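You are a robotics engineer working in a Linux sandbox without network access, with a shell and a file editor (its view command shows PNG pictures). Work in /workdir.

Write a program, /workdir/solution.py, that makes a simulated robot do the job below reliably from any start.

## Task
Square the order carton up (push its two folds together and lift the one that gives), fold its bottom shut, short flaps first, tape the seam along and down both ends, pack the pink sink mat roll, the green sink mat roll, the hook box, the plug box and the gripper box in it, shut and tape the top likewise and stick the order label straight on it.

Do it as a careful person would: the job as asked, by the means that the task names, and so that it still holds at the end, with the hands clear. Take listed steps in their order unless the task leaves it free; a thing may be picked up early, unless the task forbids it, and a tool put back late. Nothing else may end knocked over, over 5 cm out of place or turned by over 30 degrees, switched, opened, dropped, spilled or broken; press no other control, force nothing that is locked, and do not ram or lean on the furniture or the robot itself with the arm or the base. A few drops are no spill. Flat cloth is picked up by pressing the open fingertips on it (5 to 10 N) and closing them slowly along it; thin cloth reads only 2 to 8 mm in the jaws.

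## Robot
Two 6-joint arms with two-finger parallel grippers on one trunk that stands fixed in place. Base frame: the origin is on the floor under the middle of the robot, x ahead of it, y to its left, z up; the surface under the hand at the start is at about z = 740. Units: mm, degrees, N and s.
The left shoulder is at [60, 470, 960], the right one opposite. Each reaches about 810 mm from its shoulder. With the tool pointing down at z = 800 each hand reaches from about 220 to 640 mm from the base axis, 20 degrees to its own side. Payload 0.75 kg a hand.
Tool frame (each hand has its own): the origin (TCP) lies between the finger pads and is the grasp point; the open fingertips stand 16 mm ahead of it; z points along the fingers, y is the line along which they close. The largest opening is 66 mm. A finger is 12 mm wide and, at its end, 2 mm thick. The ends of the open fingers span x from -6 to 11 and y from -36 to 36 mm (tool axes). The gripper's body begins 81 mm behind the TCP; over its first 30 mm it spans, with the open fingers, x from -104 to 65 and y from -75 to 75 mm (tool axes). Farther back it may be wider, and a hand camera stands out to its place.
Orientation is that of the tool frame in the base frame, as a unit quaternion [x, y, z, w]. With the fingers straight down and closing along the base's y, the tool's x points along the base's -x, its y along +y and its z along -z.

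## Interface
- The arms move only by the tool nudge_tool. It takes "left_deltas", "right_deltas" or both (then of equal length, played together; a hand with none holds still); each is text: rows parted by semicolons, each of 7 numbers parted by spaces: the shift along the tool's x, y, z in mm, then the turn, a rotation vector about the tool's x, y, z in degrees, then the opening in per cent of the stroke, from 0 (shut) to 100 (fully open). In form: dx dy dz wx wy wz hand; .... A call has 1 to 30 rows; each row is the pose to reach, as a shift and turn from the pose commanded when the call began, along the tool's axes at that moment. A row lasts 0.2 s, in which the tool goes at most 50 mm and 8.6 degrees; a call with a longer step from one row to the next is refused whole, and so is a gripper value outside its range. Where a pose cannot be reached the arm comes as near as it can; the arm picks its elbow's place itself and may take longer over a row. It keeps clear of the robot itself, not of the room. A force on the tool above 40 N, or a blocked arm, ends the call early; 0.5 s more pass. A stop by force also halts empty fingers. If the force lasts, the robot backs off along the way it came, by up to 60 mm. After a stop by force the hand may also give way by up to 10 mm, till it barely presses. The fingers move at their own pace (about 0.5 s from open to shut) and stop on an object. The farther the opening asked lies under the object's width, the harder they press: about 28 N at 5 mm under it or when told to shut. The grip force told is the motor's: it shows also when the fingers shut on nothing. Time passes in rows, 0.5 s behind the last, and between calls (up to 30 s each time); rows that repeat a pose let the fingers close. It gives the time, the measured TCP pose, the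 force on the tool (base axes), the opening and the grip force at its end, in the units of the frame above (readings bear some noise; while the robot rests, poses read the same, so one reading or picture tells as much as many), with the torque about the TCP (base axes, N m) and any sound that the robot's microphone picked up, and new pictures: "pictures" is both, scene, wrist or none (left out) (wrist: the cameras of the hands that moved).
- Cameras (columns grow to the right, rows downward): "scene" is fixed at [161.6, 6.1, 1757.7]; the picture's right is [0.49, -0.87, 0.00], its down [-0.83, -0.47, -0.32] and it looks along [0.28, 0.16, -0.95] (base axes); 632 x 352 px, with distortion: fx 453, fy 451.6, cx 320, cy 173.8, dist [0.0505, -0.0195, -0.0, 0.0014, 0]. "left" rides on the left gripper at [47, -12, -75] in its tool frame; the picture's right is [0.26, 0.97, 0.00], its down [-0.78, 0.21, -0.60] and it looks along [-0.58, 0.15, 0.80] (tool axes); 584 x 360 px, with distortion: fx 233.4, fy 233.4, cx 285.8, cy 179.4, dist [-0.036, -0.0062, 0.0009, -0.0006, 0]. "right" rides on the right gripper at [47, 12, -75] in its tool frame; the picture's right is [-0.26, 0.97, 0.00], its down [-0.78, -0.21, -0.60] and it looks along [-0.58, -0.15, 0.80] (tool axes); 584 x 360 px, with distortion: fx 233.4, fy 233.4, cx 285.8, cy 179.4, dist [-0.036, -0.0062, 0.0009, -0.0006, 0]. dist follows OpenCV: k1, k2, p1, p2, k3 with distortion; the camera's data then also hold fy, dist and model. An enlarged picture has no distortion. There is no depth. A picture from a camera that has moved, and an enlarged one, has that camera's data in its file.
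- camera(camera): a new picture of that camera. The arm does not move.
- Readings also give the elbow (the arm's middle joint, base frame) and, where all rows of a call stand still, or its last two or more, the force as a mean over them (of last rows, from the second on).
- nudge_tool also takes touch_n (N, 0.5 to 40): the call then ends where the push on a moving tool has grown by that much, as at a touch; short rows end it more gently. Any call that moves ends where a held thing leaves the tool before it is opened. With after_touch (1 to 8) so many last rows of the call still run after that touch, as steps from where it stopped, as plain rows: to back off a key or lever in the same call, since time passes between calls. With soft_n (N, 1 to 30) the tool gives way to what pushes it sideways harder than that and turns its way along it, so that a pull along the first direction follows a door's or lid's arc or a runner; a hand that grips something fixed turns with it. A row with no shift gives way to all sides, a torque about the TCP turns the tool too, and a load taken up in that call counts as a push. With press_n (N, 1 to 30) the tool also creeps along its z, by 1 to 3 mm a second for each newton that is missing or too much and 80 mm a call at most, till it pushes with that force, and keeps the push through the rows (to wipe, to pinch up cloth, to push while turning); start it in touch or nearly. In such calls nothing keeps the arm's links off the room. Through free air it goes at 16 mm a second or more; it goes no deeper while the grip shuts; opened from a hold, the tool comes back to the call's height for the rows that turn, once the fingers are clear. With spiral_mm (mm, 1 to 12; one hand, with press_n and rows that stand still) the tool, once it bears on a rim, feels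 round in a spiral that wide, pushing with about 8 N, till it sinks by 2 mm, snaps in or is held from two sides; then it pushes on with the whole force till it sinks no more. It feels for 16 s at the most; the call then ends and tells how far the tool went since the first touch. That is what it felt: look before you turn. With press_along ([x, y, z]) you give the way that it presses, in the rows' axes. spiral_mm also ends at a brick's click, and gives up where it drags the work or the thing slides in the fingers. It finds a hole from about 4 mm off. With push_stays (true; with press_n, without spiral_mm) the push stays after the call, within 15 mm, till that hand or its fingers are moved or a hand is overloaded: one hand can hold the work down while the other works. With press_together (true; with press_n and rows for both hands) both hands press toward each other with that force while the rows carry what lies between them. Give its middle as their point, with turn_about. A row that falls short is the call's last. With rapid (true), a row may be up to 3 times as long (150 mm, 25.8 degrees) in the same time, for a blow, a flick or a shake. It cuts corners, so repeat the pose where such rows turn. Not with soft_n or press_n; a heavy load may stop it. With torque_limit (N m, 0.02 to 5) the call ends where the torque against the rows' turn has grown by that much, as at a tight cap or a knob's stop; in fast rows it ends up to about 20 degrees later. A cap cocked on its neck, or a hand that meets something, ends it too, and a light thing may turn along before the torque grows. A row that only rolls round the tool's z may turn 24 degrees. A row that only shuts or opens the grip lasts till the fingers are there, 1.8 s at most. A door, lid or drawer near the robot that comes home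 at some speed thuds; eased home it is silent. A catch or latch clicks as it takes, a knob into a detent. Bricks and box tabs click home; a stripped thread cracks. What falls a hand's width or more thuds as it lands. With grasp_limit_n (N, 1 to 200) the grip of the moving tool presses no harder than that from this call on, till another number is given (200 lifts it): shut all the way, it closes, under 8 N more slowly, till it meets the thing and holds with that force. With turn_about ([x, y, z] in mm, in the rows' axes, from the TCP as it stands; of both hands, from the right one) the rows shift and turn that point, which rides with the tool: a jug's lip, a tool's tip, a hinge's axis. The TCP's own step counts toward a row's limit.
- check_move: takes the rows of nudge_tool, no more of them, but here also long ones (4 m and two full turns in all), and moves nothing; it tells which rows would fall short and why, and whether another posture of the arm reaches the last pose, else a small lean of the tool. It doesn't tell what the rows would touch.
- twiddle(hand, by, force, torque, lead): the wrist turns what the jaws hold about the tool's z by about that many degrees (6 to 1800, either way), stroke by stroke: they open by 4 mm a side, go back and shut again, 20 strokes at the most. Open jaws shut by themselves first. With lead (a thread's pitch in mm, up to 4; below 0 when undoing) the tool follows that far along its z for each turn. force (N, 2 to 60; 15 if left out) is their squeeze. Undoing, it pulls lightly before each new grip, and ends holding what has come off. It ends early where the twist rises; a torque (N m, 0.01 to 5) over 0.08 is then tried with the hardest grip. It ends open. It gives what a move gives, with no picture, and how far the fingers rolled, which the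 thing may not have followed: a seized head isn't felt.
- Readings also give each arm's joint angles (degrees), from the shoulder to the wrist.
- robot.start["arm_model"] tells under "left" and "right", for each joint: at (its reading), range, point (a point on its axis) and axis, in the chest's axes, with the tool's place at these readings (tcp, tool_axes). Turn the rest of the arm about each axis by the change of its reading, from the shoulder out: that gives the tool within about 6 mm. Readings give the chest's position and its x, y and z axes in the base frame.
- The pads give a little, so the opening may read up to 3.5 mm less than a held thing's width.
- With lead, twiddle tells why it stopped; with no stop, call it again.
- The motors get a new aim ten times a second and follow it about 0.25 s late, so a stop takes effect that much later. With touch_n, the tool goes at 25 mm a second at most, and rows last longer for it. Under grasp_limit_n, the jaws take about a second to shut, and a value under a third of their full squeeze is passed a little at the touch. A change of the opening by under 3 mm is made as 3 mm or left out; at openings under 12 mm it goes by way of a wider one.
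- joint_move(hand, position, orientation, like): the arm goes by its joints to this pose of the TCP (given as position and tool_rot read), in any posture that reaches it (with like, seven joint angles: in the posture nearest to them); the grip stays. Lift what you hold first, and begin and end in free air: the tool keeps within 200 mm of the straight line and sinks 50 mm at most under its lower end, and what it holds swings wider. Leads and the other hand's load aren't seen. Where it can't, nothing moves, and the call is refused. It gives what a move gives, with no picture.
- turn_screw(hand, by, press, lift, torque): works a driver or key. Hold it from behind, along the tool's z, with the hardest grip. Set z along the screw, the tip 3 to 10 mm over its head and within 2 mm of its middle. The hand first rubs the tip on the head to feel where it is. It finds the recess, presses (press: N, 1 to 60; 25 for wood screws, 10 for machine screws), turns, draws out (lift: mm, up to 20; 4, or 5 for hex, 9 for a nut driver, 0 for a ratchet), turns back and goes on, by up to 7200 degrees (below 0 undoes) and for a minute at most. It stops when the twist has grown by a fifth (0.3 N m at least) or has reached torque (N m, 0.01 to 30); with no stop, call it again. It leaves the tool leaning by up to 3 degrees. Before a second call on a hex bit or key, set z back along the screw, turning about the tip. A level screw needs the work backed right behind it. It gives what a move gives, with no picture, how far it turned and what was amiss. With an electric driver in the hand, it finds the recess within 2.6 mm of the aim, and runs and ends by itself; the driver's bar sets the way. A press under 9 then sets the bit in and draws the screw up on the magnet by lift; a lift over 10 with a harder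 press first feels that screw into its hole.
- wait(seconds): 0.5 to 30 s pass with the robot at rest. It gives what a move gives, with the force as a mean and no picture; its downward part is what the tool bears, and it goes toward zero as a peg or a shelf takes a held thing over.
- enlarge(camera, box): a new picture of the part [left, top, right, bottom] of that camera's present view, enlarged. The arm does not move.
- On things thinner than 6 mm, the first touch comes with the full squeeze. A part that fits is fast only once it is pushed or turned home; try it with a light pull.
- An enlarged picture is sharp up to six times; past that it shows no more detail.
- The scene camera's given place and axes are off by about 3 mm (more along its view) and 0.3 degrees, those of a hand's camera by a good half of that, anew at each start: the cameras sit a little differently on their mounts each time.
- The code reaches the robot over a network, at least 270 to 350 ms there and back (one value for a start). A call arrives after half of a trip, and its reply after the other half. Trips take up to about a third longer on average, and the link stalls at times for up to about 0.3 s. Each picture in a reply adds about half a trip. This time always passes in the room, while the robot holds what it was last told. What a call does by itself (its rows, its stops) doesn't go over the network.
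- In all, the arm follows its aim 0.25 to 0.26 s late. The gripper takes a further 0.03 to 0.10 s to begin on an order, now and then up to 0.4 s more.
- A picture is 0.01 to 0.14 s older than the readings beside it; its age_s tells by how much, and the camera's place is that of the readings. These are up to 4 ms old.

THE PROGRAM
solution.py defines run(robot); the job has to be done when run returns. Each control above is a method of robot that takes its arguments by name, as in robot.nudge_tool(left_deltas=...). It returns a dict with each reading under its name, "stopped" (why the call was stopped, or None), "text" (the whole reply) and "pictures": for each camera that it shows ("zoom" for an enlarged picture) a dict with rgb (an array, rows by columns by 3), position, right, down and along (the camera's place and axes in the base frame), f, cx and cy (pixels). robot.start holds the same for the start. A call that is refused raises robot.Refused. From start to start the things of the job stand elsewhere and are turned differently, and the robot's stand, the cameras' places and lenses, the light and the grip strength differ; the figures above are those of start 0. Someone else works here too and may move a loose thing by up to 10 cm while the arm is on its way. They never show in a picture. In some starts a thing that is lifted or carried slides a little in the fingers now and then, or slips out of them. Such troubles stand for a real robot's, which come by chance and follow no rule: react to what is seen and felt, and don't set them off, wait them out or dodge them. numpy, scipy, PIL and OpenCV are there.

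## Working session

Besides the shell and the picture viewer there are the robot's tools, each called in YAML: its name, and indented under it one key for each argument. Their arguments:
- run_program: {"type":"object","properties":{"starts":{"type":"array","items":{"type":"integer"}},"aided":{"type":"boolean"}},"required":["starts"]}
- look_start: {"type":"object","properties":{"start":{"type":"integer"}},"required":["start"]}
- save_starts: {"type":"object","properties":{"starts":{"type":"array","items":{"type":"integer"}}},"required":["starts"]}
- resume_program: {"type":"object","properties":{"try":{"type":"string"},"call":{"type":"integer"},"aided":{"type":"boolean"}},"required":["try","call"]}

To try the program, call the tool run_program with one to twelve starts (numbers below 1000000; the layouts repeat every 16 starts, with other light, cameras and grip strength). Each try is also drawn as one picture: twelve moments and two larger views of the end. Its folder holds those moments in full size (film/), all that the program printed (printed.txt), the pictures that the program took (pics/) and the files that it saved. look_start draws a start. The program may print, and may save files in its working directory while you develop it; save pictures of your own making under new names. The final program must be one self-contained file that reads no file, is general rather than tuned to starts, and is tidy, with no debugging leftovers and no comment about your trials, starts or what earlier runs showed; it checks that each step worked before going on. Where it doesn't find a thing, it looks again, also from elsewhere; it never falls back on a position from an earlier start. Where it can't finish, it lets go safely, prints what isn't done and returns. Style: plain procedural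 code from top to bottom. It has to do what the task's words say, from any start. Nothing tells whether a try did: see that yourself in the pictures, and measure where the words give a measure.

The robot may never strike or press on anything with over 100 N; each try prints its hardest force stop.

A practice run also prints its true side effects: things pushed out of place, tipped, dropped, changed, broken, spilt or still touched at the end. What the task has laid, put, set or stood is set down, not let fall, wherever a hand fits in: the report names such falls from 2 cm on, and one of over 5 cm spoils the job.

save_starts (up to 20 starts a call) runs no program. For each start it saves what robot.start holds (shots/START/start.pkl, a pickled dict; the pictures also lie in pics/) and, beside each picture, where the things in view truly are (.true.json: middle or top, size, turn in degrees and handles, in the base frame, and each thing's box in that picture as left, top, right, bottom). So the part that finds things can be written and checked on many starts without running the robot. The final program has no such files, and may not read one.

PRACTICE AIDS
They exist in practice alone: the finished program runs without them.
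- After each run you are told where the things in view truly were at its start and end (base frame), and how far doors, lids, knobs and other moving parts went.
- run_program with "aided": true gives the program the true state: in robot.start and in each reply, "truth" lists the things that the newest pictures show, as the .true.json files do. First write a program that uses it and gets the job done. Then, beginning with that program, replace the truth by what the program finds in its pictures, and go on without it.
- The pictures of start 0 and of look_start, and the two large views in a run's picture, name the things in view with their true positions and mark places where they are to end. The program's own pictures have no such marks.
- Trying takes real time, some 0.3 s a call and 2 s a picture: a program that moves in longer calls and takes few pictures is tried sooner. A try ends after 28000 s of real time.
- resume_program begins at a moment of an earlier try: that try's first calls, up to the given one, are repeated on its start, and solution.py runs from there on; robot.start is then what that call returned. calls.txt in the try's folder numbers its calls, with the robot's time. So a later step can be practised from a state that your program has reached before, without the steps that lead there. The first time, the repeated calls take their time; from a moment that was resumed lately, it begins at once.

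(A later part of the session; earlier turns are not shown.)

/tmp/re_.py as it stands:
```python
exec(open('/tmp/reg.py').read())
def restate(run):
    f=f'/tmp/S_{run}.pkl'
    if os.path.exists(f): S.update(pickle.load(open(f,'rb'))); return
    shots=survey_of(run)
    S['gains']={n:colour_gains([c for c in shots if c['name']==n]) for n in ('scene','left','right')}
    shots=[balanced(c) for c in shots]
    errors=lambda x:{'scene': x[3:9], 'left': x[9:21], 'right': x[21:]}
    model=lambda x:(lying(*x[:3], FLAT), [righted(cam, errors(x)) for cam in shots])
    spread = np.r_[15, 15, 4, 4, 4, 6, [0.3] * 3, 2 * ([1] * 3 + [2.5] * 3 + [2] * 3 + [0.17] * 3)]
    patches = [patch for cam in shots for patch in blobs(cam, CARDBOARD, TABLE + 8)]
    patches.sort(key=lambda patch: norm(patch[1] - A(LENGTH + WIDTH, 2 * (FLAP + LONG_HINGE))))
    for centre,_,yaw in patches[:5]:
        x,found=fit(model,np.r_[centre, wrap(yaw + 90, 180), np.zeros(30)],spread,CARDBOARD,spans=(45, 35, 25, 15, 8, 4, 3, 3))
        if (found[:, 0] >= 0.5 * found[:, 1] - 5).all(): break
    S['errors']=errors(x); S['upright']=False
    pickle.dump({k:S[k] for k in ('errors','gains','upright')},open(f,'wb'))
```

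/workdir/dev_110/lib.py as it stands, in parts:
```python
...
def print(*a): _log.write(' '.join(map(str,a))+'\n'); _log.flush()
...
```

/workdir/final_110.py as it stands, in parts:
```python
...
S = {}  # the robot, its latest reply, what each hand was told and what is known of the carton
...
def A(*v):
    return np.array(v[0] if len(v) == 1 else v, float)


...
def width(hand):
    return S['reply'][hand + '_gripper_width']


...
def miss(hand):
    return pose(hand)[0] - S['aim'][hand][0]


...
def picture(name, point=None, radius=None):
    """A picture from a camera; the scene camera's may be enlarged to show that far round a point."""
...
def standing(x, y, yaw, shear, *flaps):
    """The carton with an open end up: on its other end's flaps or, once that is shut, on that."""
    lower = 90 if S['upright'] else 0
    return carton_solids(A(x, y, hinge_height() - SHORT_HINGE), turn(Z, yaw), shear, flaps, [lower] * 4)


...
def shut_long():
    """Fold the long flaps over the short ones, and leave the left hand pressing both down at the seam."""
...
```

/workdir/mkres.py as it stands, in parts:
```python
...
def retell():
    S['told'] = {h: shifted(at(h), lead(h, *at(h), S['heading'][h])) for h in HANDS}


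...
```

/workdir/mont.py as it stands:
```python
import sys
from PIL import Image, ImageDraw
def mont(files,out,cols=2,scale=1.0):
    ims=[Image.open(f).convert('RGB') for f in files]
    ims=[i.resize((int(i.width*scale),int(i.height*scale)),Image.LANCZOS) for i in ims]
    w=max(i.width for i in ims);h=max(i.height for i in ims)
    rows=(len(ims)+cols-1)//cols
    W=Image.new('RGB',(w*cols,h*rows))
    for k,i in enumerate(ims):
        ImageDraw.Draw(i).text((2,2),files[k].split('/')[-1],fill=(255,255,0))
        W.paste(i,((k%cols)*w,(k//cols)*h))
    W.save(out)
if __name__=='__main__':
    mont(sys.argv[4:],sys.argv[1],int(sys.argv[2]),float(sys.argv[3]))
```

```bash
cd /workdir; grep -n "^def measure" -A22 final_110.py; grep -n "^def standing" -B3 -A50 final_110.py | head -90; cat > /tmp/t3.py <<'E'
def test(robot):
    S['carton'] = A(398, -10, 0, 90, 100, 100, -50, -50)
    S['panels'] = standing(*S['carton'])
    S['opening'] = {'left': 100, 'right': 0}
    retell()
    real, n = globals()['send'], [0]
    def spy(rows, options, restore=True):
        out = real(rows, options, restore)
        n[0] += 1
        r = S['reply']
        print(n[0], list(rows), 'L', miss('left'), r['left_force'], 'R', miss('right'), r['right_force'], width('right'), out)
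        if n[0] >= 11:
            picture('scene', A(380, -30, 900), 200)
        if 13 <= n[0] <= 15:
            picture('right')
        return out
    globals()['send'] = spy
    try:
        shut_long()
    except Trouble as e:
        print(e)
    print(S['carton'])
E
python3 mkres.py 111_start139 /tmp/t3.py
```

```text
608:def measure(model, guess, spread):
609-    """Fit a model of the carton to the scene camera's picture; failing that, search wider and with all cameras."""
610-    def attempt(dx, dy, turned):
611-        start = guess + np.r_[dx, dy, turned, np.zeros(len(guess) - 3)]
612-        x, found = fit(lambda x: (model(*x), cams), start, spread, CARDBOARD, spans=(40, 30, 20, 10, 5, 3))
613-        return share(found) - norm(x[:2] - guess[:2]) / 1500, x
614-
615-    cams = [view('scene', A(*guess[:2], 830), 250)]
616-    score, x = attempt(0, 0, 0)
617-    if score < 0.5:
618-        cams = [view('scene', A(*guess[:2], 830), 320)] + [view(h) for h in HANDS]
619-        around = [(60 * dx, 70 * dy, 0) for dx in (-1, 0, 1) for dy in (-1, 0, 1)] + [(0, 0, -25), (0, 0, 25)]
620-        score, x = max([(score, x)] + [attempt(*offset) for offset in around], key=lambda result: result[0])
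621-    require(score > 0.3, 'the carton is not as expected')
622-    S['carton'], S['panels'] = x, model(*x)
623-    return x
624-
625-
626-def place():
627-    """The middle between the standing carton's short hinges, and the directions of its long and short walls."""
628-    x, y, yaw, shear = S['carton'][:4]
629-    return A(x, y, hinge_height()), turn(Z, yaw) @ X, turn(Z, yaw + shear) @ X
630-
595-    return carton_solids(centre, turn(Z, yaw) @ frame(-X, -Y), shear, [0] * 4, [0] * 4)
596-
597-
598:def standing(x, y, yaw, shear, *flaps):
599-    """The carton with an open end up: on its other end's flaps or, once that is shut, on that."""
600-    lower = 90 if S['upright'] else 0
601-    return carton_solids(A(x, y, hinge_height() - SHORT_HINGE), turn(Z, yaw), shear, flaps, [lower] * 4)
602-
603-
604-def hinge_height():
605-    return TABLE + (BOARD / 2 if S['upright'] else FLAP) + LONG_HINGE + SHORT_HINGE
606-
607-
608-def measure(model, guess, spread):
609-    """Fit a model of the carton to the scene camera's picture; failing that, search wider and with all cameras."""
610-    def attempt(dx, dy, turned):
611-        start = guess + np.r_[dx, dy, turned, np.zeros(len(guess) - 3)]
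612-        x, found = fit(lambda x: (model(*x), cams), start, spread, CARDBOARD, spans=(40, 30, 20, 10, 5, 3))
613-        return share(found) - norm(x[:2] - guess[:2]) / 1500, x
614-
615-    cams = [view('scene', A(*guess[:2], 830), 250)]
616-    score, x = attempt(0, 0, 0)
617-    if score < 0.5:
618-        cams = [view('scene', A(*guess[:2], 830), 320)] + [view(h) for h in HANDS]
619-        around = [(60 * dx, 70 * dy, 0) for dx in (-1, 0, 1) for dy in (-1, 0, 1)] + [(0, 0, -25), (0, 0, 25)]
620-        score, x = max([(score, x)] + [attempt(*offset) for offset in around], key=lambda result: result[0])
621-    require(score > 0.3, 'the carton is not as expected')
622-    S['carton'], S['panels'] = x, model(*x)
623-    return x
624-
625-
626-def place():
627-    """The middle between the standing carton's short hinges, and the directions of its long and short walls."""
628-    x, y, yaw, shear = S['carton'][:4]
629-    return A(x, y, hinge_height()), turn(Z, yaw) @ X, turn(Z, yaw + shear) @ X
630-
631-
632-def look(flaps):
633-    """Measure the standing carton, and check that its flaps stand at about these angles."""
634-    seen = measure(standing, np.r_[S['carton'][:4], flaps], (15, 15, 5, 0.3 if S['upright'] else 6) + (10,) * 4)
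635-    require(abs(seen[4:] - flaps).max() < 28, 'the flaps do not stand as they should')
636-    return place()
637-
638-
639-def spot():
640-    """Where the carton stands to be shut: x, y and yaw."""
641-    return A(410, -10, -2) if S['upright'] else A(398, -10, 0)
642-
643-
644-# ---------------------------------------------------------------- calibration
645-
646-DOWN = frame(-Z, -X)
647-WORK = A(430, 20, 780)
648-
```

resume_program:
  try: "111_start139"
  call: 136

```text
start 139: the program ran to its end; ended at 380 s after 36 calls; force stops 0; side effects: order carton back bottom is still touched; order carton front bottom is still touched; picture: runs/114_start139/film.png
truly, at the start (base frame, mm): sink mat roll middle [519.0, 307.0, 760.0], turned -176.0 degrees; order carton inside top [412.0, 128.0, 828.0], turned -99.0 degrees; sink mat roll middle [452.0, 393.0, 760.0], turned -2.0 degrees; hook box middle [375.0, -235.0, 757.0], turned -18.0 degrees; plug box middle [500.0, -243.0, 757.0], turned 11.0 degrees; gripper box middle [581.0, -220.0, 755.0], turned -1.0 degrees; order label middle [717.0, 345.0, 815.0], turned -72.0 degrees; order carton back bottom flap middle [337.0, -33.0, 752.0], turned to 0.0 degrees (shut 90.0, open 0.0); order carton back wall middle [430.0, -47.0, 752.0], turned to 178.0 degrees (shut 90.0, open 0.0); order carton back top flap middle [522.0, -62.0, 752.0], turned to 0.0 degrees (shut 90.0, open 0.0); order carton front bottom flap middle [363.0, 135.0, 742.0], turned to 0.0 degrees (shut 90.0, open 0.0); order carton left bottom flap middle [373.0, 169.0, 749.0], turned to 0.0 degrees (shut 90.0, open 0.0); order carton left wall middle [461.0, 155.0, 749.0], turned to 2.0 degrees (shut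 90.0, open 0.0); order carton front top flap middle [549.0, 106.0, 742.0], turned to 0.0 degrees (shut 90.0, open 0.0); order carton left top flap middle [550.0, 142.0, 749.0], turned to 0.0 degrees (shut 90.0, open 0.0); red tape gun middle [536.0, -372.0, 769.0], turned 5.0 degrees
truly, at the end (base frame, mm): order carton middle [316.0, 28.0, 900.0], turned -156.0 degrees; sink mat roll middle [519.0, 307.0, 760.0], turned -176.0 degrees; order carton inside top [360.0, -47.0, 943.0], turned -156.0 degrees; sink mat roll middle [452.0, 393.0, 760.0], turned -2.0 degrees; hook box middle [375.0, -235.0, 757.0], turned -18.0 degrees; plug box middle [500.0, -243.0, 757.0], turned 11.0 degrees; gripper box middle [581.0, -220.0, 755.0], turned -1.0 degrees; order label middle [717.0, 345.0, 815.0], turned -72.0 degrees; order carton left bottom flap middle [429.0, -16.0, 927.0], turned to 90.0 degrees (shut 90.0, open 0.0); order carton front bottom flap middle [345.0, -6.0, 953.0], turned to 85.7 degrees (shut 90.0, open 0.0); order carton back bottom flap middle [376.0, -88.0, 950.0], turned to 90.3 degrees (shut 90.0, open 0.0); order carton left wall middle [457.0, -5.0, 871.0], turned to 88.7 degrees (shut 90.0, open 0.0); order carton back wall middle [382.0, -132.0, 901.0], turned to 91.3 degrees (shut 90.0, open 0.0); order carton right bottom flap middle [290.0, -79.0, 965.0], turned to 90.0 degrees (shut 90.0, open 0.0); order carton right wall middle [241.0, -100.0, 930.0], turned to 88.7 degrees (shut 90.0, open 0.0); order carton right top flap middle [221.0, -108.0, 843.0], turned to 0.0 degrees (shut 90.0, open 0.0)
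truly, parts that move: order carton back bottom flap turns from 90 (shut) to 0 (open) degrees: 0 at the start, -110 to 90.3 on the way, 90.3 at the end; order carton back wall turns from 90 (shut) to 0 (open) degrees: 178 at the start, 45 to 178 on the way, 91.3 at the end; order carton back top flap turns from 90 (shut) to 0 (open) degrees: 0 at the start, -0.1 to 2.1 on the way, 1.4 at the end; order carton front bottom flap turns from 90 (shut) to 0 (open) degrees: 0 at the start, -106.1 to 87.2 on the way, 85.7 at the end; order carton left bottom flap turns from 90 (shut) to 0 (open) degrees: 0 at the start, 0 to 126.2 on the way, 90 at the end; order carton left wall turns from 90 (shut) to 0 (open) degrees: 2 at the start, 2 to 135 on the way, 88.7 at the end; order carton front top flap turns from 90 (shut) to 0 (open) degrees: 0 at the start, -0.4 to 3.2 on the way, 3.2 at the end; order carton left top flap turns from 90 (shut) to 0 (open) degrees: 0 at the start, 0 to 0 on the way, 0 at the end
1 ['right'] L [ 0.2 -0.1  0.1] [-4.7, 5.3, 0.2] R [-2.6 -1.3  2. ] [-0.1, 0.3, 1.9] 65.7 None
2 ['right'] L [ 0.3 -0.1  0.1] [-3.6, 3.7, 2.2] R [ 1.  -0.5  1.8] [-0.4, -3.8, 0.5] 65.7 None
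3 ['right'] L [ 1.7  1.2 -0. ] [-3.9, 4.4, 1.7] R [ 1.9 -2.2 -0.9] [0.1, -6.0, 1.1] 2.5 None
4 ['right'] L [ 2.9  0.6 -0. ] [0.0, 0.7, 3.2] R [ 2.1 -1.5  0.9] [-1.1, -6.6, 0.3] 2.5 None
5 ['right'] L [ 3.4  1.1 -0.2] [0.2, 1.1, 3.1] R [ 2.  -1.5  1.5] [-1.3, -7.8, 1.2] 2.3 None
6 ['right'] L [ 3.3  1.1 -0.3] [0.1, -0.1, 1.9] R [ 4.2 -0.7  2.7] [0.1, -8.3, 3.3] 2.5 None
7 ['left'] L [ 0.8  0.  -9.8] [6.1, -7.5, 1.7] R [-2.2  4.1  2.6] [-0.5, -6.8, 1.3] 2.5 None
8 ['left'] L [2.6 0.8 1.4] [4.0, -2.9, 0.2] R [-2.2  4.4  2.6] [0.1, -5.1, 1.9] 2.5 None
9 ['left'] L [-0.8  0.5  1.4] [-3.8, 3.2, 1.3] R [-2.2  4.5  2.6] [0.4, -3.8, 2.1] 2.5 None
10 ['left'] L [ 3.8  4.9 -3.6] [-3.8, 7.4, -3.2] R [-2.2  3.9  2.2] [-0.3, -5.3, 0.3] 2.6 None
11 ['left'] L [3.4 2.9 1. ] [-2.7, 8.3, -1.7] R [-2.1  3.4  1.5] [-0.5, -5.0, 0.8] 2.6 None
12 ['left'] L [ 2.1 -0.4  3.7] [-2.8, 9.1, 0.0] R [-2.2  2.9  0.9] [-0.7, -5.8, -0.9] 2.5 None
13 ['left', 'right'] L [-0.1 -2.6  8.2] [-2.3, 7.3, 2.4] R [-2.7  2.1  0.8] [-0.6, -7.3, 4.1] 2.5 None
14 ['right'] L [-0.3 -2.7  7.8] [-1.0, 6.6, 1.8] R [-3.1  2.3  0.6] [-0.7, -6.6, 2.4] 16.9 None
15 ['right'] L [-7.8 -8.2  7.6] [-1.1, 4.2, 3.4] R [-6.2  2.  -8. ] [-0.1, 6.9, -1.6] 16.5 None
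16 ['right'] L [-15.8 -17.2  12. ] [-1.1, -1.7, 6.4] R [ 0.3  0.2 -1.8] [0.2, 4.2, -1.5] 16.5 None
17 ['left'] L [-15.9 -14.4  11.4] [-4.6, 4.9, 9.8] R [ 0.6 -0.5 -1.6] [0.0, 4.5, -0.6] 16.5 None
18 ['left'] L [-7.2 -9.7 11.1] [-3.8, -3.3, 19.4] R [ 0.6 -0.6 -1.6] [1.0, 3.4, -1.0] 16.5 None
19 ['left'] L [-0.1 -4.8 12.2] [-3.2, -5.4, 26.8] R [ 0.7 -0.8 -1.5] [0.0, 3.6, 0.1] 16.5 None
the carton is not as expected
[400.6 -19.7  -1.4  90.1  90.7  99.9 -51.1 -57.2]
```

```bash
cd /workdir/runs/114_start139/pics; ls *.png | tr '\n' ' '; python3 /workdir/mont.py /tmp/m.png 3 0.9 $(ls *.png | sort -V | sed -n '3,11p')
```

```text
170_zoom.png 183_zoom.png 186_zoom.png 188_zoom.png 189_right.png 191_zoom.png 192_right.png 194_zoom.png 195_right.png 197_zoom.png 199_zoom.png 201_zoom.png 203_zoom.png 204_zoom.png 205_zoom.png 206_left.png 208_right.png 
```

View /tmp/m.png

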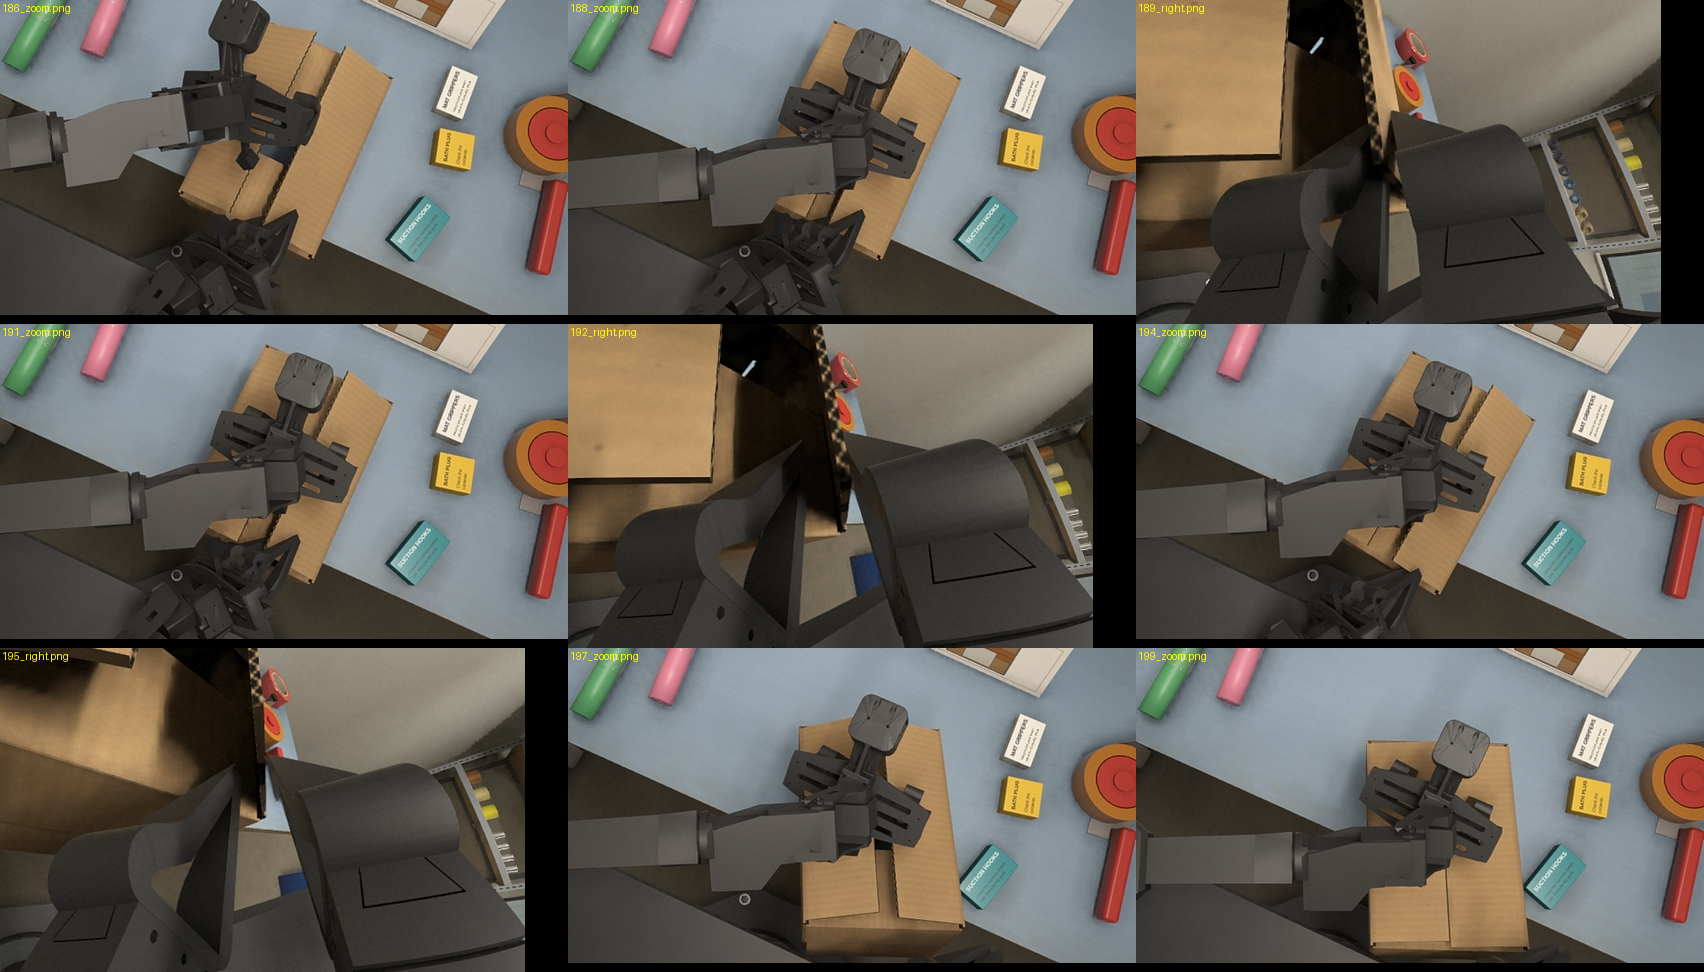

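```bash
cd /workdir && python3 mk.py && wc -l solution.py dev/*.py && cat dev/close.py
```

```text
undefined set()
unused top ['run'] []
1943 lines; 0 long
  1943 solution.py
    86 dev/aid.py
    25 dev/base0.py
    56 dev/cal1.py
    37 dev/cal2.py
    13 dev/cal3.py
     5 dev/cal4.py
    16 dev/cal5.py
    84 dev/calib.py
    82 dev/carton.py
   170 dev/close.py
   332 dev/core.py
    36 dev/design.py
   107 dev/dry.py
    17 dev/e1.py
    24 dev/e10.py
    17 dev/e11.py
    15 dev/e12.py
    15 dev/e13.py
    17 dev/e14.py
    14 dev/e15.py
    23 dev/e16.py
    17 dev/e17.py
    22 dev/e18.py
    22 dev/e19.py
    26 dev/e2.py
     3 dev/e20.py
    16 dev/e21.py
     3 dev/e22.py
    12 dev/e23.py
    16 dev/e24.py
    11 dev/e25.py
     9 dev/e26.py
    17 dev/e27.py
     9 dev/e28.py
     7 dev/e29.py
    10 dev/e3.py
    24 dev/e30.py
     7 dev/e31.py
     3 dev/e32.py
    35 dev/e33.py
     3 dev/e34.py
     3 dev/e35.py
     6 dev/e36.py
     3 dev/e37.py
    24 dev/e38.py
     3 dev/e39.py
    30 dev/e4.py
     3 dev/e40.py
    16 dev/e41.py
    15 dev/e42.py
     3 dev/e43.py
     5 dev/e44.py
     5 dev/e45.py
    22 dev/e46.py
    29 dev/e47.py
    20 dev/e48.py
    23 dev/e5.py
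    21 dev/e6.py
    34 dev/e7.py
    19 dev/e8.py
    18 dev/e9.py
    20 dev/f1.py
    36 dev/final.py
    34 dev/fit1.py
    43 dev/fit2.py
    20 dev/fit3.py
    10 dev/flap.py
     3 dev/full.py
    27 dev/gun.py
     5 dev/head.py
    16 dev/kin.py
   100 dev/label.py
   202 dev/lib.py
    40 dev/main.py
    57 dev/model.py
    32 dev/off.py
   213 dev/open_up.py
    25 dev/ortho.py
   168 dev/pack.py
    20 dev/pnp.py
   228 dev/see.py
    52 dev/shut.py
   490 dev/tape.py
   269 dev/tape_near.py
   199 dev/tape_old.py
   117 dev/things.py
     7 dev/v1.py
    11 dev/v2.py
     6 dev/v3.py
    13 dev/v4.py
    23 dev/v5.py
    21 dev/v6.py
    11 dev/v7.py
    15 dev/walls.py
  6241 total


# ---------------------------------------------------------------- shutting an end

def together(flaps, way, **how):
    return move(**{h: way(f) for h, f in flaps.items()}, **how)


def fold(flaps, peak, rest, pinched=45):
    """Turn pinched flaps part of the way, push them on with one finger, and let them spring back."""
    def pushed(f, angle, off=2):
        lean, tilted = np.interp(angle, (25, 60, 90), (25, 10, 0)), np.interp(angle, (25, 90), (1, 0.6))
        return pushing(f, angle, lean, 100, 66, tilted, off)

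    together(flaps, lambda f: [pinching(f, a) for a in np.linspace(15, pinched, 4)], step=10, deg=5, give=0)
    T('p45')
    together(flaps, lambda f: [pinching(f, pinched, 100)], hold=2, give=0)
    for angles in np.array_split(np.r_[25:peak:10, peak], 4):
        together(flaps, lambda f: [pushed(f, a) for a in angles], step=10, deg=5, give=15)
        T('fold', angles[-1], pic=angles[-1] == peak)
    together(flaps, lambda f: [*[pushed(f, a, 10) for a in range(peak - 20, rest - 11, -10)],
                               up(pushed(f, rest - 10, 10), 30)], step=15)


def withdraw(*hands):
    """Open the fingers, draw them back and park the hands."""
    move(hold=2, give=0, **{h: [at(h, 100)] for h in hands})
    move(step=15, give=0, **{h: [back(at(h), 70)] for h in hands})
    park(*hands)


def take_long_flaps(where):
    """Pinch both long flaps and set the carton square on a spot by them."""
    def long_flaps(C, e, t):
        return {h: flap(C + side * (WIDTH + BOARD) / 2 * t + 4 * Z, side * np.cross(Z, e), -e, 0, 10)
                for h, side in SIDE.items()}

    for _ in range(3):
        both, angle = long_flaps(*place()), -S['carton'][6:].mean()
        move(step=45, **{h: swing(h, up(pinching(f, angle, 100, lean=15), 110)) for h, f in both.items()})
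        together(both, lambda f: [up(pinching(f, angle, 100, lean=15), 60)], fix=1)
        together(both, lambda f: [pinching(f, angle, 100, lean=15)], step=15)
        together(both, lambda f: [pinching(f, max(12, angle))], hold=3, give=0)
        T('pinch', pic=True)
        if all(map(holds_board, HANDS)):
            break
        withdraw(*HANDS)
        look(S['carton'][4:])
    else:
        raise Trouble('the long flaps were missed')
    S['carton'] = A(*where, 90)
    both = long_flaps(*place())
    together(both, lambda f: [pinching(f, max(15, angle))], step=8, hold=1, give=6)
    T('square')
    return both


def flare(where):
    """Bend the long flaps outwards a little, so that a hand fits between them."""
    both = take_long_flaps(where)
    together(both, lambda f: [pinching(f, a) for a in (25, 35, 46, 35, 20)], step=10, deg=5, give=0)
    together(both, lambda f: [pinching(f, 20, 50)], hold=2, give=0)
    together(both, lambda f: [back(pinching(f, 20, 50), 70)], step=15, give=0)
    park(*HANDS)
    look((0, 0, -18, -18))


def spread():
    """Bend the long flaps out of the short flaps' way."""
    fold(take_long_flaps(spot()), 105, 50)
    park(*HANDS)
    look((0, 0, -50, -50))


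def shut_short():
    """Crease both short flaps inwards; the hand that is not folding steadies the carton."""
    for _ in range(3):
        C, e, t = place()
        n = np.cross(t, Z)
        near, far = flap(C - 122 * e, n, t, 10, 22), flap(C + 122 * e, -n, -t, 18, 38)
        start = {'left': pinching(near, 0, 80), 'right': pinching(far, 0, 80, lean=12)}
        flaps(0, 0, -50, -50)
        move(step=45, **{h: swing(h, up(back(start[h], 60), 40)) for h in HANDS})
        move(**{h: [back(start[h], 60)] for h in HANDS}, fix=1)
        move(step=15, **{h: [start[h]] for h in HANDS})
        move(left=[at('left', 0)], right=[pinching(far, 12)], hold=3, give=0)
        T('pinch', pic=True)
        if all(map(holds_board, HANDS)):
            break
        withdraw(*HANDS)
        look((0, 0, -50, -50))
    else:
        raise Trouble('the short flaps were missed')
    flaps(None, 12, -50, -50)
    fold({'left': near}, 122, 70)
    flaps(70, None, -50, -50)
    R = frame(0.5 * n - 0.15 * t - 0.87 * Z, -n)
    go('left', tip(C - 160 * e + 70 * Z, R, 100), tip(C - 140 * e - 15 * Z, R, 100), step=20)
    go('left', tip(C - 124 * e - 15 * Z, R, 100), step=8, give=0)
    fold({'right': far}, 122, 70, 36 if S['upright'] else 45)
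    flaps(66, 66, -50, -50)


def hold_short():
    """Hold both short flaps down with the left hand's open fingers between their edges."""
    def between_flaps(x, z):
        return tip(C + x * e + 57 * t + z * Z, turn(e, -5) @ frame(-Z, -t), 100)

    def aside(x, y, z, lean):
        return tip(C + x * e + y * t + z * Z, frame(sin(lean) * t - cos(lean) * Z, -t), 0)

    C, e, t = look((66, 66, -50, -50))
    far = flap(C + 122 * e, -e, -t, 18, 27)
    go('right', pushing(far, 60, 0, 0, 45, off=22))
    go('right', *[pushing(far, a, 0, 0, 45) for a in (65, 80, 95, 105)], step=10, give=8)
    T('hold')
    flaps(66, 105, -50, -50)
    go('left', up(back(at('left'), 30), 70), between_flaps(-60, 70), between_flaps(-24, 45))
    go('left', between_flaps(-24, 10), between_flaps(-22, -18), step=10, give=5)
    T('near')
    go('left', between_flaps(0, -20), step=6, give=5)
    T('wedge', pic=True)
    flaps(105, 105, -50, -50)
    go('right', aside(85, -55, 20, 25), aside(75, -110, 85, 35), aside(45, -185, 85, 60), step=20)
    T('free')


def shut_long():
    """Fold the long flaps over the short ones, and leave the left hand pressing both down at the seam."""
    for _ in range(3):
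        C, e, t = look((100, 100, -50, -50))
        right = flap(C - (WIDTH + BOARD) / 2 * t + 4 * Z, t, -e, 102, 54, -1)
        first = pinching(right, -50, 100, 60, lean=-32)
        above = (first[0] + 60 * flap_way(right, -45), *first[1:])
        go('right', up(above, 20), above)
        go('right', first, step=12)
        go('right', pinching(right, -42, 0, 60, lean=-32), pinching(right, -32, 0, 60), step=7, hold=2, give=0)
        T('pinch', pic=True)
        if holds_board('right'):
            break
        go('right', at('right', 100), above, up(above, 60), step=12, give=0)
    else:
        raise Trouble('the right long flap was missed')
    flaps(105, 105, -50, None)
    for angles in ((-20, -10, 0), (12, 24, 36), (46, 55)):
        go('right', *[pinching(right, a, 0, 60) for a in angles], step=10, deg=5, give=10)
        T('right', angles[-1])
    flaps(90, 90, -50, 55)
    left = flap(C + (WIDTH + BOARD) / 2 * t + 4 * Z, -t, -e, -20, 28)
    first = pinching(left, -50, 100, 64, lean=-40)
    go('left', up(at('left'), 45), shifted(at('left'), A(0, 30, 90, 0, 0, 0)), step=15)
    go('left', (first[0] + 60 * flap_way(left, -45), *first[1:]))
    go('left', first, step=12)
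    T('left -50', pic=True)
    flaps(90, 90, None, 55)
    for angles in ((-50, -40, -30, -20), (-10, 0, 10), (22, 34, 45)):
        go('left', *[pushing(left, a, -30, 100, 62) for a in angles], step=10, deg=5, give=15)
        T('left', angles[-1])
    flaps(90, 90, 65, 65)
    move(left=[pushing(left, 53, -20, 100, 60), pushing(left, 61, -7, 100, 58)],
         right=[pinching(right, a, 0, 60) for a in (58, 59)], step=8, deg=5, give=20)
    T('65', pic=True)
    grip('right', 25)
    go('right', (at('right')[0] - 38 * e + 8 * Z, at('right')[1]), step=12, give=0)
    go('right', shifted(at('right'), A(0, -150, 70, 0, 0, 0)))
    flaps(90, 90, 90, 90)
    for _ in range(3):
        go('left', tip(C + 15 * e + 6 * Z, frame(sin(30) * e - cos(30) * Z, -e), 100), step=6, give=45)
        T('down')
    look([90] * 4)
```

```bash
cd /workdir && cat /tmp/t3.py
```

```text
def test(robot):
    S['carton'] = A(398, -10, 0, 90, 100, 100, -50, -50)
    S['panels'] = standing(*S['carton'])
    S['opening'] = {'left': 100, 'right': 0}
    retell()
    real, n = globals()['send'], [0]
    def spy(rows, options, restore=True):
        out = real(rows, options, restore)
        n[0] += 1
        r = S['reply']
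        print(n[0], list(rows), 'L', miss('left'), r['left_force'], 'R', miss('right'), r['right_force'], width('right'), out)
        if n[0] >= 11:
            picture('scene', A(380, -30, 900), 200)
        if 13 <= n[0] <= 15:
            picture('right')
        return out
    globals()['send'] = spy
    try:
        shut_long()
    except Trouble as e:
        print(e)
    print(S['carton'])
```

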